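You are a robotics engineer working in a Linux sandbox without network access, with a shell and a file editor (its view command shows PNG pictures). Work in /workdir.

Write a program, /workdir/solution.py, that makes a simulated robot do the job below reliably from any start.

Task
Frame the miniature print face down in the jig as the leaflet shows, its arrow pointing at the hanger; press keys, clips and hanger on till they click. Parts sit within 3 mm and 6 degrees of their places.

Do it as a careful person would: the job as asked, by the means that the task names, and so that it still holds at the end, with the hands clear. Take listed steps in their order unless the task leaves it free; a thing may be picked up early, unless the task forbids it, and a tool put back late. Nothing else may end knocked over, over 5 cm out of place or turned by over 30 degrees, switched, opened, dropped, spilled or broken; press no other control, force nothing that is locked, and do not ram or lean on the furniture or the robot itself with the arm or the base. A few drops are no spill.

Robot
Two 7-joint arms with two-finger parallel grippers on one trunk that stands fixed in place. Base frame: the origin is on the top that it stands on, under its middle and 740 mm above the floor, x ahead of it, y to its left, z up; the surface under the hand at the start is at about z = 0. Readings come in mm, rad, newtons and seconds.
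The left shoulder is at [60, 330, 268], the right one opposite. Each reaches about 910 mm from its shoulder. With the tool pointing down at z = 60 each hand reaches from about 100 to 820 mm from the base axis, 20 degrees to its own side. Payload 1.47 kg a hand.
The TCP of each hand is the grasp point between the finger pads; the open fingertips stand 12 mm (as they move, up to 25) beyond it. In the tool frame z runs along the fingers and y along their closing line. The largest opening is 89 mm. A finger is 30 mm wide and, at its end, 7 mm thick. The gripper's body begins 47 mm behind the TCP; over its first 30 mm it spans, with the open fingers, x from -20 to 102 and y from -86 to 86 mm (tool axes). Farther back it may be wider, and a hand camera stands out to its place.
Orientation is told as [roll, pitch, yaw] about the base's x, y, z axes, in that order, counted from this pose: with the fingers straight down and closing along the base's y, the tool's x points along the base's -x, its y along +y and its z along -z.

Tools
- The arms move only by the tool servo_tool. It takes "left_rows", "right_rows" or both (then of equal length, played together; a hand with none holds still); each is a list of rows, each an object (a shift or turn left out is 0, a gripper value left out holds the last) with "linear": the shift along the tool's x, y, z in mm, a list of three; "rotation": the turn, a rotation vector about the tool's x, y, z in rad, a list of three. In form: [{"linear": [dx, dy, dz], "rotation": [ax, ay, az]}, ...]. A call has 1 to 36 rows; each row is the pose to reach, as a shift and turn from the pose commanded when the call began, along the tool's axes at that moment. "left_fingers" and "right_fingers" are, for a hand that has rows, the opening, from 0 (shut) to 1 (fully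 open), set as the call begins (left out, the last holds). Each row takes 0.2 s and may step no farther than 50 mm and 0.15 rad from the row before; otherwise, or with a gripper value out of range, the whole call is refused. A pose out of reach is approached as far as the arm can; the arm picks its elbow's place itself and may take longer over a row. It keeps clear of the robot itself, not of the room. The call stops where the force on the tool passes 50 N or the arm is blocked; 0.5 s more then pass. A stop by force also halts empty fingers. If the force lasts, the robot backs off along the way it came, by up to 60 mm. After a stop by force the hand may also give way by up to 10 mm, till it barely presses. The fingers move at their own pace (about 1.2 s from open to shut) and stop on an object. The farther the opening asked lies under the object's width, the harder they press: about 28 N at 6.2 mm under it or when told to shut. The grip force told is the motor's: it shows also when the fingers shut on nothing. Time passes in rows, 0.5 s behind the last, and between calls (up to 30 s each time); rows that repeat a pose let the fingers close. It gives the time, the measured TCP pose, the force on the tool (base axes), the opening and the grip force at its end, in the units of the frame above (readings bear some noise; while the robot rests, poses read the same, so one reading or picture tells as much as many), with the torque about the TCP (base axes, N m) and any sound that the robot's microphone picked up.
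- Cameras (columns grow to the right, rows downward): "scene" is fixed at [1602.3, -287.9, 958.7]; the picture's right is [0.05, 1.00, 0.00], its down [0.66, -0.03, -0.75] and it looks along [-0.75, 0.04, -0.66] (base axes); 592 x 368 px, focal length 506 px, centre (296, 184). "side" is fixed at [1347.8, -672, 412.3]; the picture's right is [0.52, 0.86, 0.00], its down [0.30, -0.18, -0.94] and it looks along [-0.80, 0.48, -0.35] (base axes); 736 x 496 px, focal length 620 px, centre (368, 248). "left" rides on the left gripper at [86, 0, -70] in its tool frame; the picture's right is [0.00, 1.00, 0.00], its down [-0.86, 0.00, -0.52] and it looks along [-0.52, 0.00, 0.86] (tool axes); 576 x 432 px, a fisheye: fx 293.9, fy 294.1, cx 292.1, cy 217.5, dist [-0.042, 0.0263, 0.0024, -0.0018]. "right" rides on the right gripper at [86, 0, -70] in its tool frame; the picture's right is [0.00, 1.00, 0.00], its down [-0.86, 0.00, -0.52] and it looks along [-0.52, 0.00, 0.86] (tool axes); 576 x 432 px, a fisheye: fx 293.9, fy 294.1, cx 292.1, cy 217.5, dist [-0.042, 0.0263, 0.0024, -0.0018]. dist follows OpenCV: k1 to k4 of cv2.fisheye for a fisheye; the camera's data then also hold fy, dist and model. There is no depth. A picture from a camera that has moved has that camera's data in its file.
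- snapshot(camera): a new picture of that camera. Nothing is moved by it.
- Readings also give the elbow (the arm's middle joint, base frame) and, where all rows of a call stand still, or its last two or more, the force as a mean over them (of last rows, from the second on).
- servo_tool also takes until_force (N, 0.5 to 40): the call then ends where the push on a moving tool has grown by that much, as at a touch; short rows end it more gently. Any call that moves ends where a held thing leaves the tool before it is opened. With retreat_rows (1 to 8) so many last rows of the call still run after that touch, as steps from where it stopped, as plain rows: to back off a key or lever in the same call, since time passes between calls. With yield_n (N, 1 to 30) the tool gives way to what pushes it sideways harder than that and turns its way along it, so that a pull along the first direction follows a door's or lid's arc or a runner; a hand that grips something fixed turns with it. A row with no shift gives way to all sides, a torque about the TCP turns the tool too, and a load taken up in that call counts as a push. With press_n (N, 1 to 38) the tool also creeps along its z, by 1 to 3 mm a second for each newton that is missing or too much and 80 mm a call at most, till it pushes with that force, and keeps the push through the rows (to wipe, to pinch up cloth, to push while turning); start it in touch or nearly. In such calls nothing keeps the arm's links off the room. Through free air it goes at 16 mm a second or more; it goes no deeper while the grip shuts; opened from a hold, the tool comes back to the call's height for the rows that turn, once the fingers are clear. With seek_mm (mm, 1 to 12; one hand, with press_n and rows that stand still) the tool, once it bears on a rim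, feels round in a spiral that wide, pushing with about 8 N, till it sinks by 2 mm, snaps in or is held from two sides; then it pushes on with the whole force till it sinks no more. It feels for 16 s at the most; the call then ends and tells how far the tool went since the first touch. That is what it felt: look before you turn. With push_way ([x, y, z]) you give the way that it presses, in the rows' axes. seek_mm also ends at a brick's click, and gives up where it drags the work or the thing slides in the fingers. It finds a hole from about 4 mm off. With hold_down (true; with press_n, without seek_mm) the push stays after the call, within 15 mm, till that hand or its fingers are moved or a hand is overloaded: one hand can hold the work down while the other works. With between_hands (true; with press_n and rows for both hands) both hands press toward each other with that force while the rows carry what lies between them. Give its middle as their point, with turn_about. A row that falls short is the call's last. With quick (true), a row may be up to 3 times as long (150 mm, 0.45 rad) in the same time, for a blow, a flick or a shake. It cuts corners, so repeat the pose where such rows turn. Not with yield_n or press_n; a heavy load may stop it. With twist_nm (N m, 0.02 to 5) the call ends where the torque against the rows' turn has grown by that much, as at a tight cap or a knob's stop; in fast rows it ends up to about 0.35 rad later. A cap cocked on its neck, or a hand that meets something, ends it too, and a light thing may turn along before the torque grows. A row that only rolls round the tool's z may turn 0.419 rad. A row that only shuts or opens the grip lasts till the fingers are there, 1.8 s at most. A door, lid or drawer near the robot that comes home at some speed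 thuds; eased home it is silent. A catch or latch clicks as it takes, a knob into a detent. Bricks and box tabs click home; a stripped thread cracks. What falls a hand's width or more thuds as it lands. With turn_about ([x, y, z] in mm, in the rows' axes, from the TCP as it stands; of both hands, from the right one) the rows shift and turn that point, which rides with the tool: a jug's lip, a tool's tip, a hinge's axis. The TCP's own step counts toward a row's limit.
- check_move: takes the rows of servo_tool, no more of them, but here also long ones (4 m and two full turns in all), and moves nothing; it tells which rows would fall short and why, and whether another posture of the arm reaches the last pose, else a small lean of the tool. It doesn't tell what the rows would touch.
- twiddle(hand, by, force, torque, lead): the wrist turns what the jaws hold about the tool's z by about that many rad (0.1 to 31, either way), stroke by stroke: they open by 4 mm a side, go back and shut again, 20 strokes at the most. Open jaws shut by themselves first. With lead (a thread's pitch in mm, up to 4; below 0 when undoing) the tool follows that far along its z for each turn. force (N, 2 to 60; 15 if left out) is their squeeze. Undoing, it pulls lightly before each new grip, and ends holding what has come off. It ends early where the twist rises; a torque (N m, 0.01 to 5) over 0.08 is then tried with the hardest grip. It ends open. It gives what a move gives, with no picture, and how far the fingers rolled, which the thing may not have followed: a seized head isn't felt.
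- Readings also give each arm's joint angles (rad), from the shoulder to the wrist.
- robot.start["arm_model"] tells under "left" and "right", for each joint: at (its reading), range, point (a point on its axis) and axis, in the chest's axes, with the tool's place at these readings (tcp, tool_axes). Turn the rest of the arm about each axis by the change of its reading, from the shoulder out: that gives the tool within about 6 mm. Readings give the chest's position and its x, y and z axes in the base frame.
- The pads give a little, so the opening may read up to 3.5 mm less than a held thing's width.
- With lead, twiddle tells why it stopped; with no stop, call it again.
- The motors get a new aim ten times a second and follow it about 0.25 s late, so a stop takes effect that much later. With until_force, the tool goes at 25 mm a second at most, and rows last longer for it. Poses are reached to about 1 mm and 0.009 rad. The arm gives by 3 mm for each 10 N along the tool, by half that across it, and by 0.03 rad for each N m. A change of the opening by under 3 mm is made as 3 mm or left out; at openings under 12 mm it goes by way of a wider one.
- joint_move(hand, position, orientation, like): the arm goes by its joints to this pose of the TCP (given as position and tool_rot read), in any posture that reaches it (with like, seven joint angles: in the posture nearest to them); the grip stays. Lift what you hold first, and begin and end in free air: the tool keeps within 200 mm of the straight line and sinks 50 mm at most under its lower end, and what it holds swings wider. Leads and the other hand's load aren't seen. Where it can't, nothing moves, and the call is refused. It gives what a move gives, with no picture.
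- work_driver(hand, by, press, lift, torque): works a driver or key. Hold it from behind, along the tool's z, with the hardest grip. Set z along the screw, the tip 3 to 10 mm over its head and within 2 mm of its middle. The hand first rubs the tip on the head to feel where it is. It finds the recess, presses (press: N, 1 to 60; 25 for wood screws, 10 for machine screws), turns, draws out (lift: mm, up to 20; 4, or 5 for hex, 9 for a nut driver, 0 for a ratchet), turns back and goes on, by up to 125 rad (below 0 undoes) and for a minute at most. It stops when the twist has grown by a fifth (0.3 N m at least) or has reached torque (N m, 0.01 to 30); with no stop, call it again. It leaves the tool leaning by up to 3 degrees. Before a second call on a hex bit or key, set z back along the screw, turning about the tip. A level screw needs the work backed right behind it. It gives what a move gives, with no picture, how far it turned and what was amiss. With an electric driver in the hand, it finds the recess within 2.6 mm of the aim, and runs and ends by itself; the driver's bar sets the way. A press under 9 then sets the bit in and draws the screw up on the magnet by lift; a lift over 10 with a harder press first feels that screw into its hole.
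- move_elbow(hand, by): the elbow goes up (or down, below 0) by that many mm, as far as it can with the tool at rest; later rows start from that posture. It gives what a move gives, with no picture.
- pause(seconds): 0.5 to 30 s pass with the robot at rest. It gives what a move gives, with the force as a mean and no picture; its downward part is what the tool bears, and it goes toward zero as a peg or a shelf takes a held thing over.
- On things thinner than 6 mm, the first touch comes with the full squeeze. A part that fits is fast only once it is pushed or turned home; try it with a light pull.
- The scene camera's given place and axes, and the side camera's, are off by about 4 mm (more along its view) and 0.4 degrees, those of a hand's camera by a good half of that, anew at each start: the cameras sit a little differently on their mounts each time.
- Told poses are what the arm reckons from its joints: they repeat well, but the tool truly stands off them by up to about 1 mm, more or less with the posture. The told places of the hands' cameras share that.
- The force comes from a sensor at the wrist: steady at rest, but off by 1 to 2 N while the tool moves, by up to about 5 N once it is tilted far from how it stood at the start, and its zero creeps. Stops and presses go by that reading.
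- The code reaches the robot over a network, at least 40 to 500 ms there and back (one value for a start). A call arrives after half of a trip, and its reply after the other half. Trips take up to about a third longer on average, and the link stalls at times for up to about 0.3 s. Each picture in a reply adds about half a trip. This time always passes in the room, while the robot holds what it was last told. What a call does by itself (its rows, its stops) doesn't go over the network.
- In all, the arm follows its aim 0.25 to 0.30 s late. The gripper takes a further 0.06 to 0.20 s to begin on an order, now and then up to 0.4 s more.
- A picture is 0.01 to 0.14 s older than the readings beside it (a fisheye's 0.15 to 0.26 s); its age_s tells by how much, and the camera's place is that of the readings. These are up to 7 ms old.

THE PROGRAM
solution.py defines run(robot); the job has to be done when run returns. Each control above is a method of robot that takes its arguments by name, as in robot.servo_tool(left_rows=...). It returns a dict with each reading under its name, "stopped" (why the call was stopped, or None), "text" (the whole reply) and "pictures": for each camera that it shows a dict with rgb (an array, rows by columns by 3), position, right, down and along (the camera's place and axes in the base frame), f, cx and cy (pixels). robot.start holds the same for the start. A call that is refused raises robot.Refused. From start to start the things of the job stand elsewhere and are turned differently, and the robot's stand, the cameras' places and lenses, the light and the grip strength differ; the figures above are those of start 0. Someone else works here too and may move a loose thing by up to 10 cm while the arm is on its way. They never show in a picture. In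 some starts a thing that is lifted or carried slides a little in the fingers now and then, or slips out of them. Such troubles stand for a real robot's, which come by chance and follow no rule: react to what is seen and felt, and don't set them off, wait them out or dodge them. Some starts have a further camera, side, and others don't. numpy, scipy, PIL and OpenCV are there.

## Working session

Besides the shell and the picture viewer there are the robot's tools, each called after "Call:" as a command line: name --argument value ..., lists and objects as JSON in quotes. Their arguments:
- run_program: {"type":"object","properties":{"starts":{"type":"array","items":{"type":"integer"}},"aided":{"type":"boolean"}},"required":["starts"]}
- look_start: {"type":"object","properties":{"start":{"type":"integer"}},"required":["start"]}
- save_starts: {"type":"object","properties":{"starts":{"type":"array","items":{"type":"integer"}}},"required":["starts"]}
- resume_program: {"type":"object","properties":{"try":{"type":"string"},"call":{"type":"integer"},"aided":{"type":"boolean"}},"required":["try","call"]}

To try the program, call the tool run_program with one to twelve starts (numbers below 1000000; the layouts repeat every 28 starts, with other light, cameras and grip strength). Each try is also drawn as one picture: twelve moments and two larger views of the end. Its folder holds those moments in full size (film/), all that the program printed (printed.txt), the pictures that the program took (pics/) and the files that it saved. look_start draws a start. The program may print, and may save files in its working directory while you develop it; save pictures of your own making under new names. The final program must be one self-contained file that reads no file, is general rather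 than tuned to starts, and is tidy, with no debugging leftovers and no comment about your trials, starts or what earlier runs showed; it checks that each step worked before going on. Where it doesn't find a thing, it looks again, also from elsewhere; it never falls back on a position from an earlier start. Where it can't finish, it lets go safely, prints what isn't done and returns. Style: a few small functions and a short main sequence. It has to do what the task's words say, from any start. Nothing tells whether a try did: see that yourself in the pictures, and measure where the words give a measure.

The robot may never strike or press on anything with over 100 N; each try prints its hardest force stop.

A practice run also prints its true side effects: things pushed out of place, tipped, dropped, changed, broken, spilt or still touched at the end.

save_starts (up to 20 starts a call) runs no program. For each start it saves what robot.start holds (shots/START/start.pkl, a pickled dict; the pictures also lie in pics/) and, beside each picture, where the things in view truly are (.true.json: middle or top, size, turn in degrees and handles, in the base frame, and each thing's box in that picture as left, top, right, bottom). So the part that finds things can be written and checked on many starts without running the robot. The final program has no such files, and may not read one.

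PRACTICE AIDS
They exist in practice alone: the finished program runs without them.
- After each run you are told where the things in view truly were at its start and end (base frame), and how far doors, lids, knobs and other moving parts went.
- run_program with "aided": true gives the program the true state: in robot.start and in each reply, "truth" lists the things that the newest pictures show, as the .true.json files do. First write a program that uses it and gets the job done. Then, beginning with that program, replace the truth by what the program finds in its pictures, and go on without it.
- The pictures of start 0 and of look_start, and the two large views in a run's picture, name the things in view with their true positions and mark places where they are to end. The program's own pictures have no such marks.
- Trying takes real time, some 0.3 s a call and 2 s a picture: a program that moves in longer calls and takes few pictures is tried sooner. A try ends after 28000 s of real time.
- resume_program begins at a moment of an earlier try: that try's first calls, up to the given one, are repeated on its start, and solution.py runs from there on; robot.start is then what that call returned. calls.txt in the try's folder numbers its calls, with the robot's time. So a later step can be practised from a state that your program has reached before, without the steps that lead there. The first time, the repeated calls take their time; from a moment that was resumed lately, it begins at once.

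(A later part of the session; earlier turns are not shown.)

```bash
cd /workdir/dev; cat p6_parts.py
```

```text
# ---------------------------------------------------------------- the parts

def near(value, middle, width):
    return ramp(abs(value - middle), 1.6 * width, 0.6 * width)


def rail_colour(bright, red, yellow, glare):
    return ramp(yellow, 0.22, 0.32) * ramp(yellow - 1.5 * red, 0.32, 0.22)


def key_colour(bright, red, yellow, glare):
    return ramp(bright, -0.3, -0.6) * ramp(red, -0.02, 0.06) * near(yellow, 0.0, 0.14)


def brass_colour(bright, red, yellow, glare):
    return np.maximum(ramp(yellow - 1.5 * red, 0.17, 0.36) * ramp(yellow, 0.05, 0.2), glare)


def pane_colour(bright, red, yellow, glare):
    return near(red, -0.135, 0.06) * near(yellow, -0.07, 0.06) * near(bright, -0.1, 0.3)


def teal_colour(bright, red, yellow, glare):
    return ramp(red, -0.25, -0.4)


def print_colour(bright, red, yellow, glare):
    white = ramp(bright, 0.0, 0.15) * ramp(red + yellow, -0.15, -0.3)
    return np.max([teal_colour(bright, red, yellow, glare), white, ramp(red, 0.2, 0.35)], 0)


def backing_colour(bright, red, yellow, glare):
    return near(red, 0.14, 0.07) * near(yellow, 0.2, 0.08)


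@dataclass(eq=False)
class Kind:
    """What a part looks like and how it may be held: by a grip to fit it, by a tow to draw it nearer.
    Each is a place along the part, the hand's yaw, the fingertips' height, the width between them and any tilt.
    side tells which hand takes it by a grip. A part that lies the wrong way up is a kind of its own in the same family."""
    name: str
    shape: Shape
    colour: object
    grips: list = ()
    tows: list = ()
    side: str = "right"
    family: object = None

    def __post_init__(self):
        self.family = self.family or self


def both_ways(grips):
    return [(x, yaw + turn, *rest) for x, yaw, *rest in grips for turn in (0, np.pi)]


def all_round(tip, width):
    return [(0, yaw, tip, width) for yaw in np.arange(-8, 8) * np.pi / 8]


def rail_kind(name, half, shifts):
    return Kind(name, rail_shape(half), rail_colour, both_ways((x, 0, 9.5, 30) for x in shifts),
                both_ways((x, 0, 5, 30) for x in shifts + (half - 36, 36 - half)) + all_round(RAIL_H - 0.3, 4.4))


def sheet_kind(name, shape, colour, tip, tows=()):
    """Where a sheet lies flat on something, only the corners of tilted fingers get a hold on it."""
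    grips = [(x * side, np.pi * (side < 0), tip, 55) for x in (-20, 0, -38, 20, 38) for side in (1, -1)]
    return Kind(name, shape, colour, grips + both_ways((x, 0, 0.7, 55, 0.25) for x in (0, -25, 25)), both_ways([(0, 0, tip, 55)]) + list(tows))


def toppled_kind(kind, pitch, yaw):
    """A small part that has fallen over. Its x points to where its top is, and so does the hand that rights it."""
    shape = kind.shape.toppled(pose(pitch=pitch) @ pose(yaw=yaw))
    length, width = shape.high - shape.low - 2
    sides = (1, -1) if pitch > 2 else (1,)
    return Kind("fallen " + kind.name, shape, kind.colour, [(side * (13.5 - length / 2), np.pi * (side < 0), 1.0, width) for side in sides],
                both_ways([(0, 0, 1.0, width), (0, np.pi / 2, 1.0, length)]), family=kind)


SHEET = box(60, 27.5)
BACKING_H = 7.2
HANGER_PINS = [(34.0, 12.0), (34.0, -12.0)]
LONG_RAIL = rail_kind("long rail", 90.4, (0, 15, -15, 30, -30))
SHORT_RAIL = rail_kind("short rail", 57.8, (0, 9, -9))
KEY_OUTLINE = [(9.25, 5.75), (0, 2.9), (-9.25, 5.75), (-9.25, -5.75), (0, -2.9), (9.25, -5.75)]
KEY = Kind("key", Shape([(KEY_OUTLINE, 0, 14)], period=np.pi, spacing=1.2), key_colour,
           *(both_ways([(0, 0, tip, 11.5), (0, np.pi / 2, tip, 18.5)]) for tip in (7.5, 3)))
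PANE = sheet_kind("pane", Shape([(SHEET, 0, 2)], period=np.pi), pane_colour, -3.0)
MAT = sheet_kind("mat", Shape([(SHEET, 0, 2)], [(box(47.2, 17.2), 0, 2)], np.pi), teal_colour, -3.0)
PRINT = sheet_kind("print", PANE.shape, print_colour, -3.0)
FACE_UP = Kind("face-up print", PRINT.shape, print_colour, [(20, 0, -3.5, 55), (-20, np.pi, -3.5, 55), (14, 0, 0.7, 55, 0.25),
                                                           (-14, np.pi, 0.7, 55, 0.25)], PRINT.tows, "left", PRINT)
BACKING = sheet_kind("backing", Shape([(SHEET, 0, BACKING_H)] + [(disc(2.2, *pin), BACKING_H, 12) for pin in HANGER_PINS], period=np.pi,
                                      skip=lambda points: (abs(points[:, 0]) < 50) & (abs(points[:, 1]) < 20)),
                     backing_colour, 1.0, both_ways([(34, 0, BACKING_H + 0.3, 28.4)]))
CLIP = Kind("clip", Shape([(np.vstack([disc(6)[5:16], disc(4, 21)[15:], disc(4, 21)[:6]]), 0, 2), (disc(6), 0, 10.3),
                           (disc(5), 10.3, 12)], spacing=1.2),
            brass_colour, all_round(4.5, 12), all_round(3, 12))
HANGER = Kind("hanger", Shape([(box(17.5, 5.7), 8, 9.4), (disc(5.8, 12), 0, 8), (disc(5.8, -12), 0, 8)], period=np.pi, spacing=1.2),
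              brass_colour, both_ways([(0, 0, 3, 12)]), both_ways([(0, 0, 3, 12), (0, np.pi / 2, 3, 35.5)]))
BLOCK = Kind("block", Shape([(box(17.5, 6), 0, 8)], period=np.pi), backing_colour)
PLATE = Kind("jig", JIG, None)
REST = Kind("rest", Shape([(box(72, 42), 0, 8)], spacing=100), None)
RAILS, SHEETS = (LONG_RAIL, SHORT_RAIL), (PANE, MAT, PRINT, BACKING, FACE_UP)
FALLEN = {kind: [toppled_kind(kind, *np.radians(turn)) for turn in turns] for kind, turns in (
    (KEY, [(90, 90), (90, 0)]), (CLIP, [(90, 84.5), (90, -84.5), (180, 90)]), (HANGER, [(90, 90), (180, 90)]))}
KIT = {LONG_RAIL: 2, SHORT_RAIL: 2, BACKING: 1, MAT: 1, PRINT: 1, PANE: 1, HANGER: 1, CLIP: 4, KEY: 4, BLOCK: 8}

RAIL_SEATS = [(LONG_RAIL, pose(0, -43, PLATE_H)), (LONG_RAIL, pose(0, 43, PLATE_H, np.pi)),
              (SHORT_RAIL, pose(75.5, 0, PLATE_H, np.pi / 2)), (SHORT_RAIL, pose(-75.5, 0, PLATE_H, -np.pi / 2))]
KEY_SEATS = [pose(75.5 * x, 43 * y, PLATE_H + RAIL_H - 14, -x * y * np.pi / 4) for x, y in ((1, 1), (-1, -1), (1, -1), (-1, 1))]
SHEET_SEATS = {kind: pose(z=PLATE_H + LIP_H + 2 * layer, yaw=np.pi) for layer, kind in enumerate(SHEETS[:4])}
CLIP_SEATS = [seat @ pose(z=RAIL_H, yaw=np.pi / 2) for _, seat in RAIL_SEATS]
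HANGER_SEAT = SHEET_SEATS[BACKING] @ pose(HANGER_PINS[0][0], 0, BACKING_H, np.pi / 2)
FRAME = Shape([(box(90.5, 58), 0, RAIL_H)],
              [(outline, 0, RAIL_H) for outline in [box(60.5, 28)] + [apply(seat, np.c_[KEY_OUTLINE, np.zeros(6)])[:, :2] for seat in KEY_SEATS]],
              skip=lambda points: points[:, 2] < RAIL_H)


@dataclass(eq=False)
class Part:
    kind: Kind
    place: np.ndarray
    score: float = 0.0
    support: float = 0.0


def tints(view, jig):
    """Brightness, redness and yellowness of each pixel, measured against the board's own colour, and its glare."""
    logs = np.log(cv2.GaussianBlur(view.rgb, (0, 0), 0.7) + 8)
    points = ground(pose(BOARD_SHIFT), BOARD_HALF, 0, 5.0).reshape(-1, 3)
    points = apply(jig, points[(abs(points[:, 0]) > 115) | (abs(points[:, 1]) > 85)])
    seen = read(logs, view.project(points[view.sees(points)]))
    red, green, blue = np.moveaxis(logs - (np.median(seen, 0) if len(seen) else 0), -1, 0)
    return np.float32([(red + green + blue) / 3, red - green, green - blue, ramp(view.rgb[..., :2].min(2), 238, 250)])


def best_views(views, point, count):
    seeing = [view for view in views if view.sees(point + np.array([(0, 0, 0), (12, 12, 0), (-12, -12, 0)])).all()]
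    return sorted(seeing, key=lambda view: np.linalg.norm(view.place[:3, 3] - point))[:count]


def on_board(points, jig, margin=0.0):
    return (abs(apply(inv(jig @ pose(BOARD_SHIFT)), points)[..., :2]) < np.subtract(BOARD_HALF, margin)).all(-1)


def heights(points, jig, parts):
    """Height of the table, the board or the topmost part at each point."""
    top = BOARD_Z * on_board(points, jig)
    for part in parts:
        local = apply(inv(part.place), points)
        top = np.maximum(top, points[..., 2] - local[..., 2] + part.kind.shape.span(local)[1])
    return top


def colour_finds(kind, views, jig, parts):
    """Places on and around the board that look like the kind of part."""
    points = ground(jig @ pose(BOARD_SHIFT), np.add(BOARD_HALF, 50), BOARD_Z, 1.0 if kind.shape.radius < 30 else 2.0)
    if kind in FALLEN:
        points[..., 2] = cv2.medianBlur(np.float32(heights(points, jig, parts)), 5)
    levels = (8,) if kind in SHEETS else (2, 16) if kind in RAILS else (2, 12) if kind is KEY else (0.55 * kind.shape.height,)
    evidence = top_view(views, [kind.colour(*tints(view, jig)) for view in views], points, levels)
    if kind is PRINT:
        evidence *= on_board(points, jig, 6)
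    for score, place in matches(evidence, points, kind.shape, 5, KIT[kind] + 5):
        nearby = best_views(views, place[:3, 3], 4)
        if nearby and score > 0.15:
            best = settle(kind, nearby, place)
            yield Part(kind, best.place, score * best.support * (1 if best.support > 0.55 else 0.5), best.support)


def settle(kind, views, place):
    """Fits a part that was found by its colour, either way round and at whatever height and slant it lies."""
    turn = 7 / kind.shape.radius
    guesses = [(pose(z=5), (5, 5, 7, 0, 0, turn))] if kind in SHEETS else [(pose(), (5, 5, 1, 0, 0, turn))]
    if kind in RAILS + SHEETS:
        guesses += [(pose(z=7, roll=roll, pitch=pitch), (5, 5, 6, 0.12, 0.07, turn))
                    for roll, pitch in ((0, 0), (0.2, 0), (-0.2, 0), (0, 0.12), (0, -0.12))]
    if kind in RAILS:
        guesses += [(guess @ pose(y=7, yaw=np.pi), spread) for guess, spread in guesses]
    fits = [fit(views, kind.shape, place @ guess, spread) for guess, spread in guesses]
    best = max(fits, key=lambda found: found.support - 0.03 * (tilt_of(found.place) > 1e-3))
    return Fit(levelled(best.place), best.support)


def levelled(place):
    """The pose made exact, if it is about flat on the board or on the blocks that the sheets start on."""
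    for level in (BOARD_Z, BOARD_Z + BLOCK.shape.height):
        if tilt_of(place) < 0.025 and abs(place[2, 3] - level) < 1.6:
            return pose(*place[:2, 3], level, yaw_of(place))
    return place


def resting(kind, level, jig, parts):
    """The pose in which a large part, let down at this place, comes to rest on what lies under it."""
    points = footprint(Part(kind, pose()), 3.0)
    under = heights(apply(level, points), jig, parts)
    z, along, across = linprog((1, 0, 0), -np.c_[np.ones(len(points)), points[:, :2]], -under, bounds=(None, None)).x
    return raised(level, z) @ pose(pitch=-np.arctan(along), roll=np.arctan(across))


def edge_finds(kind, views, last, jig, parts):
    """Poses that a large part may have come to rest in around its last known place, by its edges alone."""
    nearby = best_views(views, pose(*last[:2, 3], 20)[:3, 3], 4)
    seeds = [resting(kind, pose(*last[:2, 3], yaw=yaw_of(last)) @ pose(x, y, yaw=turn), jig, parts)
             for x, y, turn in TRIALS[:140, :3] * (40, 35, 0.5) if nearby]
    fits = narrowed(nearby, kind.shape, seeds, (7, 6, 4, 0.1, 0.06, 7 / kind.shape.radius),
                    lambda place: not any(mistaken(Part(kind, place), other) for other in parts))
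    return [Part(kind, levelled(found.place), found.support - 0.45, found.support) for found in fits]


def candidates(kind, views, jig, parts, last_places=()):
    """Finds for a kind of part, the likeliest first. The slow search is only made if the clear finds aren't enough."""
    finds = sorted(colour_finds(kind, views, jig, parts), key=lambda part: -part.score)
    if kind in RAILS + SHEETS:
        yield from (part for part in finds if part.support > 0.8)
        finds = [part for part in finds if part.support <= 0.8]
        finds += [part for last in last_places for part in edge_finds(kind, views, last, jig, parts)]
    yield from sorted(finds, key=lambda part: -part.score)


def colour_share(kind, place, views, jig):
    """How much of the part, if it is there, shows its own colour."""
    points = footprint(Part(kind, pose()), 1.5)
    points[:, 2] = np.mean(kind.shape.span(points), 0)
    return np.mean([read(kind.colour(*tints(view, jig)), view.project(apply(place, points))).mean() for view in views])


def small_fit(kind, views, spots, leaning):
    """The best fit of a small part around any of the spots, as it lies level there or leans at any slant."""
    shape = kind.shape
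    centred = pose(*-(shape.low + shape.high) / 2)
    if leaning:
        seeds = [pose(*spots[-1] + (0, 0, 4 + 4 * z), shape.period * yaw / 2, 0.55 * pitch, 0.55 * roll) @ raised(centred, -shape.height / 2)
                 for yaw, pitch, roll, z in TRIALS[1:41, :4]]
        return max(narrowed(views, shape, seeds, (6, 6, 6, 0.25, 0.25, 0.25)), key=lambda found: found.support)
    rough = max((fit(views, shape, pose(*spot, yaw) @ centred, (7, 7, 1, 0, 0, 0.25))
                 for spot, yaw in product(spots, np.arange(0, shape.period, 0.45))), key=lambda found: found.support)
    fine = fit(views, shape, rough.place, (2, 2, 3, 0.2, 0.2, 0.1))
    return fine if fine.support > rough.support + 0.08 else rough


def examine(arm, part, jig, parts):
    """Looks closely, from three sides, at what may be a small part. Returns it as it stands, lies or leans."""
    middle = footprint(part).mean(0)
    views = views_of(arm, [(middle, yaw) for yaw in np.arange(3) * 2 * np.pi / 3], 165, 0.45)
    levels = np.unique(np.round(np.percentile(heights(middle + np.c_[disc(9), np.zeros(20)], jig, parts), (10, 90), method="nearest")))
    best = Part(part.kind, part.place)
    for leaning in (False, True):
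        for kind in [part.kind] + FALLEN[part.kind] if views and best.score < 0.78 else ():
            found = small_fit(kind, views, [np.r_[middle[:2], level] for level in levels], leaning)
            score = (found.support - 0.06 * leaning) * ramp(colour_share(kind, found.place, views, jig), 0.1, 0.65)
            best = max(best, Part(kind, found.place, score, found.support), key=lambda part: part.score)
    print('  examine', len(views), middle, levels, best.kind.name, '%.2f/%.2f' % (best.score, best.support), best.place[:3, 3], 'tilt %.2f' % tilt_of(best.place))
    return best


def footprint(part, cell=2.0):
    shape = part.kind.shape
    points = ground(pose(), (shape.radius,) * 2, 0, cell).reshape(-1, 3)
    return apply(part.place, points[np.isfinite(shape.span(points)[1])])


def overlap(first, second):
    """Share of the first part's footprint that lies over or under the second."""
    return np.isfinite(second.kind.shape.span(apply(inv(second.place), footprint(first)))[1]).mean()


def rests_on(upper, lower):
    points = footprint(upper)
    local = apply(inv(lower.place), points)
    top = lower.kind.shape.span(local)[1]
    return np.isfinite(top).any() and np.median((local[:, 2] - top)[np.isfinite(top)]) > -0.5 * lower.kind.shape.height - 1


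def mistaken(part, other):
    """Whether a find is just another look at a part that is known already."""
    return overlap(part, other) > 0.3 and not (rests_on(part, other) and part.place[2, 3] > other.place[2, 3] + 5)


def merged(parts, origin):
    """One shape, in the origin's frame, of parts that stand upright."""
    prisms, edges = [], []
    for part in parts:
        link, shape = inv(origin) @ part.place, part.kind.shape
        prisms += [(apply(link, np.c_[outline, 0 * outline[:, 0]])[:, :2], low + link[2, 3], high + link[2, 3])
                   for outline, low, high in shape.prisms]
        edges.append(shape.moved_edges(link))
    shape = Shape(prisms, spacing=100)
    shape.edges = np.vstack(edges)
    return shape


def log_colours(view, place, points):
    return np.log(read(view.rgb, view.project(apply(place, points))) + 8)


def shows_picture(view, place):
    """Whether the print lies with its picture up: the picture's ground is teal, the back is white."""
    colours = log_colours(view, place, ground(pose(), (45, 18), 2, 2.0))
    return np.mean(colours[..., 1] - colours[..., 0] > 0.3) > 0.12


def top_end(kind, view, place):
    """The pose of the print or the backing with x toward the arrow's head or the hanger's pins."""
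    def mark(way):
        if kind is PRINT:
            colours = log_colours(view, way, np.vstack([ground(pose(25, y), (20, 2), 2, 1.0) for y in (9, -9)]))
            return np.mean(colours[..., 2] - colours[..., 0] > 0.3)
        patches = [log_colours(view, way, ground(pose(*pin), (5, 5), 8, 0.4)).reshape(-1, 3) for pin in HANGER_PINS]
        return np.mean([np.percentile(np.linalg.norm(patch - np.median(patch, 0), axis=1), 95) for patch in patches])

    ways = sorted(((mark(way), way) for way in (place, place @ pose(yaw=np.pi))), key=lambda pair: pair[0])
    print('  top end', kind.name, ways[0][0], ways[1][0])
    if ways[1][0] < 1.5 * ways[0][0] + 0.03:
        raise Trouble("the %s's top end can't be told" % kind.name)
    return ways[1][1]
```

```bash
cd /workdir/dev; cat p7_bench.py
```

```text
# ---------------------------------------------------------------- the bench

LEFT_PARK = pose(350, 330, 330, yaw=-0.6 * np.pi)
RIGHT_PARK = pose(80, -130, 150, np.pi / 2)
HOVER = 50.0
TILTS = (0.0, 0.3, 0.5, 0.7, 0.85, 1.0)


class Bench:
    """The two arms, the jig and all that is known about the parts. trails tells where each kind was last moved from and to."""

    def __init__(self, robot):
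        self.robot, self.right, self.left = robot, Arm(robot, "right"), Arm(robot, "left")
        self.jig, self.fitted, self.loose, self.rests = None, [], [], []
        self.trails = {kind: [] for kind in KIT}
        self.surveys, self.depth_error, self.flaws = 0, 0.0, []

    def find_place(self):
        """Finds the jig and the leaflet. Where the hands hide the jig, they rise and the cameras look again."""
        pictures = self.robot.start["pictures"]
        for _ in range(3):
            views = [View(picture, opening=FULL_OPEN if name in ("left", "right") else None) for name, picture in pictures.items()]
            jig = find_jig(views)
            if jig is not None:
                break
            self.left.shift(y=60, z=70, hold=2)
            self.right.shift(z=70, hold=2)
            pictures = {name: self.robot.snapshot(camera=name)["pictures"][name] for name in pictures}
        else:
            raise Trouble("the jig is not in sight")
        self.left.leaflet = self.right.leaflet = find_leaflet(views, jig)
        self.left.travel(LEFT_PARK, floor=170)
        self.jig = calibrate(self.right, jig)
        self.fitted = [Part(PLATE, self.jig)]
        self.left.leaflet = self.right.leaflet = measure_leaflet(self.right)

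    def survey(self):
        """Looks over the whole board, each time from another side, for the loose parts that aren't where they were."""
        self.right.set_opening(FULL_OPEN)
        views = survey_views(self.right, self.jig, (0, 1.3, -0.6, 0.6, -1.3)[self.surveys % 5])
        gone = [part for part in self.fitted if self.pushed_out(part, views)] + [part for part in self.loose if self.moved(part, views)]
        for part in gone:
            (self.loose if part in self.loose else self.fitted).remove(part)
            self.trails[part.kind.family] = [part.place] + self.trails[part.kind.family][:2]
        print('gone', [part.kind.name for part in gone])
        for kind in filter(self.missing, KIT):
            for find in candidates(kind, views, self.jig, self.loose + self.fitted, self.trails[kind]):
                self.loose += self.confirmed(find, views)
                if not self.missing(kind):
                    break
        self.surveys += 1
        print('survey', ' '.join('%s:%.2f' % (p.kind.name[:8], p.score) for p in self.loose if p.kind is not BLOCK), 'missing', [k.name for k in KIT if k is not BLOCK and self.missing(k)])

    def missing(self, kind):
        return KIT[kind] > sum(part.kind.family is kind for part in self.loose + self.fitted)

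    def moved(self, part, views):
        """Whether a loose part is no longer at its place. If it is, that place is brought up to date."""
        spread = (3, 3, 0.5, 0, 0, 3 / part.kind.shape.radius)
        found = fit(best_views(views, part.place[:3, 3], 4), part.kind.shape, part.place, spread, self.hiding(part))
        if found.support > 0.68:
            part.place = levelled(found.place)
        return found.support <= 0.68

    def pushed_out(self, part, views):
        """Whether a rail that no key holds yet has left its place in the jig."""
        if part.kind not in RAILS or any(apart(key.place, part.place) < part.kind.shape.radius for key in self.frame_parts([KEY])):
            return False
        others = [(other.kind.shape, other.place) for other in self.fitted if other is not part]
        found = fit(best_views(views, part.place[:3, 3], 4), part.kind.shape, part.place, (4, 4, 1, 0.02, 0.02, 0.04), others)
        print('  rail', found.support, six_of(inv(part.place) @ found.place))
        return found.support < 0.45 or apart(found.place, part.place) > 3

    def confirmed(self, find, views):
        """The part that a find turns out to be, in a list; else an empty one. A small part may have fallen, and gets a closer look."""
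        if any(mistaken(find, other) for other in self.around(find)):
            return []
        if find.kind is PRINT and any(shows_picture(view, find.place) for view in best_views(views, find.place[:3, 3], 1)):
            find.kind = FACE_UP
        if not self.surveys or find.kind not in FALLEN:
            return [find] * bool(find.score > (0.17 if find.kind is PANE else 0.28))
        part = examine(self.right, find, self.jig, self.around(find))
        if part.kind in FALLEN[KEY] and self.trails[KEY] and apply(inv(part.place), self.trails[KEY][0][:3, 3])[0] > 0:
            part.place = part.place @ pose(yaw=np.pi)
        return [part] * bool(part.score > 0.6 and not any(mistaken(part, other) for other in self.around(part)))

    def hiding(self, part):
        """Shape and pose of all that may hide some of the part."""
        return [(other.kind.shape, other.place) for other in self.around(part) if other.place[2, 3] >= part.place[2, 3] - 3]

    def around(self, part):
        return [other for other in self.loose + self.fitted if other is not part
                and apart(other.place, part.place) < other.kind.shape.radius + part.kind.shape.radius + 70]

    def covers(self, part):
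        """The loose parts that lie on this one."""
        return [other for other in self.around(part) if other in self.loose and other.kind is not BLOCK
                and overlap(part, other) > 0.01 and rests_on(other, part)]

    def frame_parts(self, kinds):
        return [part for part in self.fitted if part.kind in kinds]


# ---------------------------------------------------------------- choosing grips and free spots

@dataclass
class Grip:
    """The hand's pose in a part's frame, the part's width there, and how awkward that is."""
    hand: np.ndarray
    width: float
    cost: float = 0.0


def grip_at(x, yaw, tip, width, tilt=0.0):
    """A tilted hand pinches with the fingers' lower corner."""
    corner = pose(-5 / np.tan(2 * tilt), pitch=-tilt) @ pose(15) if tilt else pose()
    return Grip(pose(x, 0, tip, yaw) @ corner @ pose(z=tip_depth(width)), width)


def finger_room(hand, width, others, spare=3.0):
    """How far the fingers, opened by the spare on each side, stay from other parts; negative where they hit one."""
    for margin in (0.5, 2, 4, 6):
        slabs = [(15, width / 2, 7, 0), (15, width / 2, 7, 8), (9, width / 2, 14, 13), (18, width / 2, 21, 32), (22, 0, 70, 68)]
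        points = np.array([(x, side * y, up - tip_depth(width)) for half, inner, thick, up in slabs for side in (1, -1)
                           for x in np.linspace(-half - margin, half + margin, 11)
                           for y in np.linspace(inner + 1, inner + spare + thick + margin, 6)])
        points = apply(hand, points)
        for other in others:
            local = apply(inv(other.place), points)
            if (local[:, 2] < other.kind.shape.span(local)[1] + 0.2).any():
                return margin - 2
    return 6


def awkwardness(arm, hand):
    """A cost for lack of room, at a pose and on the way down to it."""
    return 0.6 * (ROOMY - arm.room(hand, HOVER))


def best_grip(bench, arm, part, grips, seats=()):
    """The least awkward of the grips, for taking the part and bringing it to one of the seats; or None."""
    best = None
    for grip in sorted(grips, key=lambda grip: grip.cost):
        if best and grip.cost >= best.cost:
            break
        tips = apply(part.place @ grip.hand, np.c_[box(15, grip.width / 2), np.full(4, -tip_depth(grip.width))])
        if (tips[:, 2] < heights(tips, bench.jig, ()) - 1).any():
            continue
        fingers = finger_room(part.place @ grip.hand, grip.width, bench.around(part))
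        cost = grip.cost + 1.5 * (6 - fingers)
        if fingers < 0 or (best and cost >= best.cost):
            continue
        cost += awkwardness(arm, part.place @ grip.hand)
        if cost < 100:
            cost += min([awkwardness(arm, seat @ grip.hand) for seat in seats] or [0])
        if cost < (best.cost if best else 100):
            best = Grip(grip.hand, grip.width, cost)
    return best


def fitting_grips(kind):
    """The part's grips, the cheapest being those that leave most of it in the camera's view."""
    grips = [grip_at(*grip) for grip in kind.grips]
    for grip in grips:
        ahead = inv(grip.hand)[0, 3] - (20 if kind in SHEETS else 0)
        turn = abs(wrap(yaw_of(grip.hand), kind.shape.period if kind is CLIP else np.pi))
        grip.cost = 0.12 * abs(ahead) + 3 * turn + 40 * tilt_of(grip.hand)
    return grips


def towing_grips(arm, part):
    """Grips for which the hand may lean outward, so as to reach far, or stand off the middle of a small part, to keep off a wall."""
    outward = np.arctan2(*(part.place[:2, 3] - arm.shoulder[:2])[::-1])
    grips = []
    for tow, tilt in product(part.kind.tows, TILTS[:1] if part.kind in SHEETS else TILTS):
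        turn = abs(wrap(yaw_of(part.place) + tow[1] - outward))
        cost = 3 * tilt + tilt * turn + 0.1 * abs(tow[0]) + 9 * (tow[3] < 5)
        asides = (0, 10, -10) if part.kind.family in FALLEN and not tilt else (0,)
        if not tilt or turn < 1.3:
            grips += [Grip(grip_at(*tow, tilt).hand @ pose(aside), tow[3], cost + 0.4 * abs(aside)) for aside in asides]
    return grips


def free_spots(bench, arm, part, turns, count):
    """For each turn of the part so many places on the board where it can be put down, with their costs, the cheapest first."""
    points = ground(bench.jig @ pose(BOARD_SHIFT), BOARD_HALF, BOARD_Z, 3.0)
    free = heights(points, bench.jig, bench.loose + bench.fitted + bench.rests) <= BOARD_Z
    gaps = 3 * cv2.distanceTransform(np.uint8(free), cv2.DIST_L2, 3) * on_board(points, bench.jig, 12)
    reach, way = (np.linalg.norm(points[..., :2] - point[:2], axis=2) for point in (arm.shoulder, part.place[:3, 3]))
    spots = []
    for turn in turns:
        yaw = yaw_of(part.place) + turn
        gap = cv2.erode(gaps, np.uint8(pattern(part.kind.shape, yaw - yaw_of(bench.jig), 3.0, 5) > 0), borderValue=0)
        cost = np.where(gap > 7, 0.5 * np.maximum(35 - gap, 0) + 0.05 * np.maximum(abs(reach - 500) - 90, 0) + 0.01 * way + abs(turn), np.inf)
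        for _ in range(count):
            row, col = np.unravel_index(cost.argmin(), cost.shape)
            spots.append((cost[row, col], pose(*points[row, col], yaw)))
            cv2.circle(cost, (int(col), int(row)), 9, np.inf, -1)
    return sorted((spot for spot in spots if np.isfinite(spot[0])), key=lambda spot: spot[0])


def spot_for(bench, held):
    """The free spot where the held part is easiest to put down and to take up again."""
    arm, kind, best, least = held.arm, held.part.kind, None, 100
    now = Part(kind, held.place())
    for cost, spot in free_spots(bench, arm, now, np.arange(-8, 8) * np.pi / 8, 14):
        if cost > least - 3:
            break
        hand = held.hand_for(spot)
        cost += awkwardness(arm, hand) if finger_room(hand, held.width, bench.around(Part(kind, spot))) > 1 else np.inf
        again = cost < least and best_grip(bench, getattr(bench, kind.side), Part(kind, spot), fitting_grips(kind))
        if again and cost + again.cost * (kind not in SHEETS) < least:
            best, least = spot, cost + again.cost * (kind not in SHEETS)
    print('  spot', least)
    return held.part.place if best is None else best


def tipping_pose(bench, held):
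    """A pose in which the hand, tipped far back, can set a fallen part on a free spot."""
    arm = held.arm
    tops = cKDTree(np.vstack([footprint(other, 4.0) + (0, 0, other.kind.shape.height) for other in bench.loose + bench.fitted + bench.rests]))
    for (_, spot), turn in product(free_spots(bench, arm, held.part, [0], 120), (-1.6, 1.6, -2.1, 2.1, -1.1, 1.1, -2.6)):
        outward = np.arctan2(*(spot[:2, 3] - arm.shoulder[:2])[::-1])
        hand = pose(*spot[:3, 3], outward + turn, -1.12) @ pose(15, 0, tip_depth(held.width))
        gaps = tops.query(apply(hand, HAND_BALLS[:, :3]))[0] - HAND_BALLS[:, 3]
        if on_board(spot[:3, 3], bench.jig, 30) and gaps.min() > 4 and arm.room(hand, HOVER) > 12:
            return hand
    raise Trouble("no free spot for the %s" % held.part.kind.name)


# ---------------------------------------------------------------- handling one part

@dataclass
class Held:
    """A part in a hand, its pose in the hand's frame and its width between the fingers."""
    arm: Arm
    part: Part
    in_hand: np.ndarray
    width: float

    def __post_init__(self):
        shape = self.part.kind.shape
        corners = np.array(list(product(*zip([*shape.low, 0], [*shape.high, shape.height]))))
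        self.arm.load, self.arm.held = np.vstack([FINGERTIPS, apply(self.in_hand, corners)]), self

    def hand_for(self, place):
        return place @ inv(self.in_hand)

    def height_over(self, place):
        return (self.place() - place)[2, 3]

    def still_held(self):
        return abs(self.arm.opening - self.width) < 4 and self.arm.squeeze > 4

    def check(self):
        if not self.still_held():
            raise Trouble("the %s is not in the fingers" % self.part.kind.name)

    def locate(self, view):
        """Finds the part in a picture: it sits as it was gripped, or has slid down in the fingers. False if it isn't there."""
        kind, guess = self.part.kind, view.hand @ self.in_hand
        axes, turn = abs(self.in_hand[:3, :3].T), 0.2 if kind is CLIP else 0.015
        steady, slid = (fit([view], kind.shape, raised(guess, -down), np.r_[axes @ shifts, axes @ (0, tip, turn)])
                        for down, shifts, tip in ((0, (2.0, 1.5, 0.4), 0.02), (3.5, (0.6, 1.0, 3.5), 0.08)))
        found = slid if slid.support > steady.support + (0.08 if apart(steady.place, guess) < 1.2 else -0.05) else steady
        print('  held', 'SLID' if found is slid else '', *['%.2f %s' % (f.support, six_of(inv(guess) @ f.place) * [1, 1, 1, 57, 57, 57]) for f in (steady, slid)])
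        clear = found.support > (0.3 if kind is KEY else 0.45)
        if clear:
            self.in_hand = inv(view.hand) @ found.place
        return clear

    def release(self, spare=3.5):
        self.arm.set_opening(self.width + 2 * spare)
        self.arm.load, self.arm.held = FINGERTIPS, None

    def place(self):
        return self.arm.hand @ self.in_hand


def shut_on(arm, kind, width):
    """Sheets are held lightly, lest they buckle."""
    arm.set_opening(width - 2 if kind in SHEETS and kind is not BACKING else max(width - 7, 0))


def pick(bench, arm, part, grip):
    """Looks at the part once more, takes it and lifts it."""
    kind, others = part.kind, bench.around(part)
    if arm is bench.left:
        bench.right.travel(bench.jig @ RIGHT_PARK)
    arm.travel(raised(part.place @ grip.hand, HOVER), HOVER)
    arm.set_opening(min(grip.width + 45, FULL_OPEN))
    bench.loose.remove(part)
    bench.trails[kind.family] = [part.place]
    seen = fit([arm.look()], kind.shape, part.place, (5, 5, 0.5 if arm is bench.right else 3, 0, 0, 4 / kind.shape.radius), bench.hiding(part))
    print('  pick', kind.name, 'support %.2f' % seen.support, six_of(inv(part.place) @ seen.place)[[0, 1, 2, 5]], 'cost %.1f tilt %.1f width %d' % (grip.cost, tilt_of(grip.hand), grip.width), 'twist', arm.joints[2])
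    if seen.support < 0.5:
        raise Trouble("the %s is not where it was" % kind.name)
    if arm is bench.right:
        part.place = seen.place
    hand = part.place @ grip.hand
    spare = 3 + np.clip(finger_room(hand, grip.width, others) - 1.5, 0, 4)
    if kind in SHEETS and tilt_of(grip.hand) > 0.1:
        hand, spare = raised(hand, -2), min(spare, 4)
    arm.glide(raised(hand, 22), opening=grip.width + 2 * spare, hold=4)
    arm.glide(hand, speed=25, until_force=4, hold=1)
    if (arm.hand - part.place @ grip.hand)[2, 3] > 2:
        raise Trouble("the fingers met something beside the %s" % kind.name)
    shut_on(arm, kind, grip.width)
    print('  grip', arm.opening, arm.squeeze, (arm.hand - hand)[:3, 3], 'twist', arm.joints[2])
    held = Held(arm, part, inv(arm.hand) @ part.place, grip.width)
    held.in_hand[1, 3] = inv(grip.hand)[1, 3]
    held.check()
    if kind in SHEETS and abs(part.place[2, 3] - BOARD_Z - BLOCK.shape.height) < 2:
        bench.rests.append(Part(REST, part.place))
    arm.shift(z=HOVER, speed=80, hold=2)
    held.check()
    if arm is bench.right and not held.locate(arm.look()):
        arm.touch_down(HOVER + 1)
        held.release(5)
        raise Trouble("the %s sits badly in the fingers" % kind.name)
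    return held


def put_down(bench, held):
    """Sets the held part on a free spot of the board."""
    arm, part = held.arm, held.part
    spot = spot_for(bench, held)
    arm.travel(held.hand_for(raised(spot, 20)), 20)
    held.check()
    arm.touch_down(22)
    print('  put down', (inv(bench.jig) @ spot)[:2, 3], held.height_over(spot))
    held.release(5)
    arm.shift(z=HOVER)
    part.place = spot
    bench.loose.append(part)


def wipe(arm, hand, way, floor=SAFE_Z):
    """Sets the shut fingertips down at about this pose and draws them along by that much, or till they meet a stop."""
    arm.set_opening(0)
    arm.travel(raised(hand, 20), 20, floor)
    arm.touch_down(22)
    arm.shift(*way, speed=20, until_force=8, hold=1)
    print('  wipe', (arm.hand - hand)[:3, 3], way, arm.stopped)
    arm.shift(z=30)


def pushes(bench, part):
    """The ways to push a part into the open: the room that it gains, the hand's first pose, its shift and the part's last pose."""
    others, points = bench.around(part), footprint(part, 3.0)
    taken = cKDTree(np.vstack([footprint(other, 4.0)[:, :2] for other in others + bench.fitted[:1]]))
    for side, aside, slant, length in product(np.arange(4) * np.pi / 2, (0, -0.3, 0.3), (0, -0.3, 0.3, -0.6, 0.6), (20, 35, 60)):
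        line = pose(*points.mean(0)[:2], 0, yaw_of(part.place) + side)
        local = apply(inv(line), points)
        y, spread = aside * np.ptp(local[:, 1]), (local[:, :2] ** 2).sum(1).mean()
        x, _, level = local[np.where(abs(local[:, 1] - y) < 15, local[:, 0], np.inf).argmin()]
        way = length * np.array([np.cos(slant), np.sin(slant), 0])
        lever = np.array([-np.clip(x * np.tan(slant), y - 15, y + 15), x, 0])
        shift = np.linalg.solve(np.eye(3) + np.outer(lever, lever) / spread, way)
        moves = [line @ pose(*share * shift, share * lever @ shift / spread) for share in np.linspace(0.2, 1, 5)]
        swept = np.array([apply(move, local) for move in moves])
        rubs = np.mean(heights(swept, bench.jig, others) > swept[..., 2] + 2)
        floor = heights(apply(line, np.c_[box(7, 15, x - 11, y), np.zeros(4)]), bench.jig, others).max()
        hand, way = line @ pose(x - 11, y, floor + tip_depth(0), np.pi / 2), line[:3, :3] @ way
        if (floor < level + 0.6 * part.kind.shape.prisms[0][2] and rubs < 0.04 and on_board(swept[-1], bench.jig, 5).all()
                and all(finger_room(pose(*share * way) @ raised(hand, 1), 0, others, 0) >= 0 for share in np.linspace(0, 1, 5))):
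            gaps = taken.query(swept[-1, :, :2])[0]
            gain = np.minimum(gaps, 20).mean() + min(gaps[abs(local[:, :2]).max(1) < 30].min(), 13) / 2 - 0.015 * length - 40 * rubs
            yield gain, hand, way, moves[-1] @ inv(line) @ part.place


def nudge(bench, part):
    """Pushes a part that the fingers can't get around to where they can."""
    arm = bench.right
    for gain, hand, way, end in sorted(pushes(bench, part), key=lambda push: -push[0]):
        for turned in either_way(hand):
            if min(arm.room(turned, HOVER), arm.room(pose(*way) @ turned, HOVER)) > 5:
                print('  nudge', part.kind.name, gain, part.place[:3, 3], way)
                bench.loose.remove(part)
                bench.trails[part.kind.family] = [end, part.place]
                return wipe(arm, turned, way)
    raise Trouble("the %s can't be got at" % part.kind.name)


def pluck(bench, part):
    """Takes a small part that leans or is cocked with the hand upright, so that it can settle on a free spot."""
    arm, shape = bench.right, part.kind.shape
    middle = apply(part.place, (*(shape.low + shape.high) / 2, shape.height / 2))
    level = Part(part.kind, pose(*middle, yaw_of(part.place)) @ pose(*-(shape.low + shape.high) / 2, -shape.height / 2))
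    grips = [grip_at(0, yaw, shape.height / 2 - 2, 22) for yaw in np.arange(-4, 4) * np.pi / 4]
    grip = best_grip(bench, arm, level, [Grip(grip.hand, grip.width, 9 * abs(grip.hand[1, 0])) for grip in grips])
    if grip is None:
        return nudge(bench, part)
    bench.loose.remove(part)
    arm.set_opening(grip.width + 6)
    arm.travel(raised(level.place @ grip.hand, 25), 25)
    arm.touch_down(25)
    arm.set_opening(4)
    print('  pluck', part.kind.name, arm.opening, arm.squeeze, (arm.hand - level.place @ grip.hand)[:3, 3])
    held = Held(arm, level, inv(arm.hand) @ level.place, max(arm.opening, 9))
    arm.shift(z=HOVER, speed=80, hold=2)
    held.check()
    put_down(bench, held)


def move_away(bench, part):
    """Takes a part that is in the way, or too far off, to a free spot within easy reach."""
    grip = best_grip(bench, bench.right, part, towing_grips(bench.right, part) + fitting_grips(part.kind))
    if grip is None:
        return nudge(bench, part)
    put_down(bench, pick(bench, bench.right, part, grip))


def set_upright(bench, part):
    """Gives a fallen part a quarter turn toward its base."""
    arm = bench.right
    grip = best_grip(bench, arm, part, fitting_grips(part.kind))
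    if grip is None:
        return move_away(bench, part)
    held = pick(bench, arm, part, grip)
    arm.travel(raised(tipping_pose(bench, held), 25), 25)
    held.check()
    arm.touch_down(28)
    print('  tipped', arm.hand[:3, 3], arm.joints, arm.clearance(arm.joints))
    bench.trails[part.kind.family] = [held.place()]
    held.release(6)
    arm.shift(z=HOVER)


def tidy(bench):
    """Surveys the board, rights what leans or has fallen over and takes what is loose off the jig."""
    for _ in range(7):
        bench.survey()
        small = [part for part in bench.loose if part.kind.family in FALLEN]
        chores = ([(pluck, part) for part in small if tilt_of(part.place) > 0.3]
                  + [(set_upright, part) for part in small if part.kind not in FALLEN]
                  + [(move_away, part) for part in bench.loose if part.kind is not BLOCK and overlap(part, bench.fitted[0]) > 0.05])
        if not chores:
            return
        chore, part = chores[0]
        chore(bench, part)


def take(bench, kind, seats=()):
    """Takes the handiest loose part of the kind, first clearing what lies on it or drawing it nearer."""
    arm, grips = getattr(bench, kind.side), fitting_grips(kind)
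    for _ in range(4):
        parts = [part for part in bench.loose if part.kind is kind]
        free = [part for part in parts if not bench.covers(part)]
        options = [(best_grip(bench, arm, part, grips, seats), part) for part in free]
        grip, part = min(options, key=lambda option: option[0].cost if option[0] else np.inf, default=(None, None))
        if grip and (grip.cost < 10 or kind in SHEETS or arm.room(part.place @ grip.hand) > 15):
            return pick(bench, arm, part, grip)
        tows = [(best_grip(bench, bench.right, part, towing_grips(bench.right, part)), part) for part in free]
        if any(tow for tow, _ in tows):
            move_away(bench, min(tows, key=lambda option: option[0].cost if option[0] else np.inf)[1])
        else:
            move_away(bench, obstacle(bench, kind, parts))
            bench.survey()
    raise Trouble("no %s can be got at" % kind.name)


def obstacle(bench, kind, parts):
    """The loose part that has to give way: the nearest to these, else one of them. One that wasn't found may lie under the backing."""
    movable = [other for other in bench.loose if other.kind is not BLOCK and not bench.covers(other)]
    if parts:
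        outline = cKDTree(footprint(parts[0])[:, :2])
        gaps = {other: outline.query(footprint(other)[:, :2])[0].min() + 12 * (other is parts[0]) for other in movable}
        suspects = sorted((other for other in gaps if gaps[other] < 13), key=gaps.get)
    else:
        suspects = [other for other in movable if other.kind is BACKING and other.place[2, 3] > BOARD_Z + 1]
    if not suspects:
        raise Trouble("no %s is in sight and free" % kind.name)
    return suspects[0]
```

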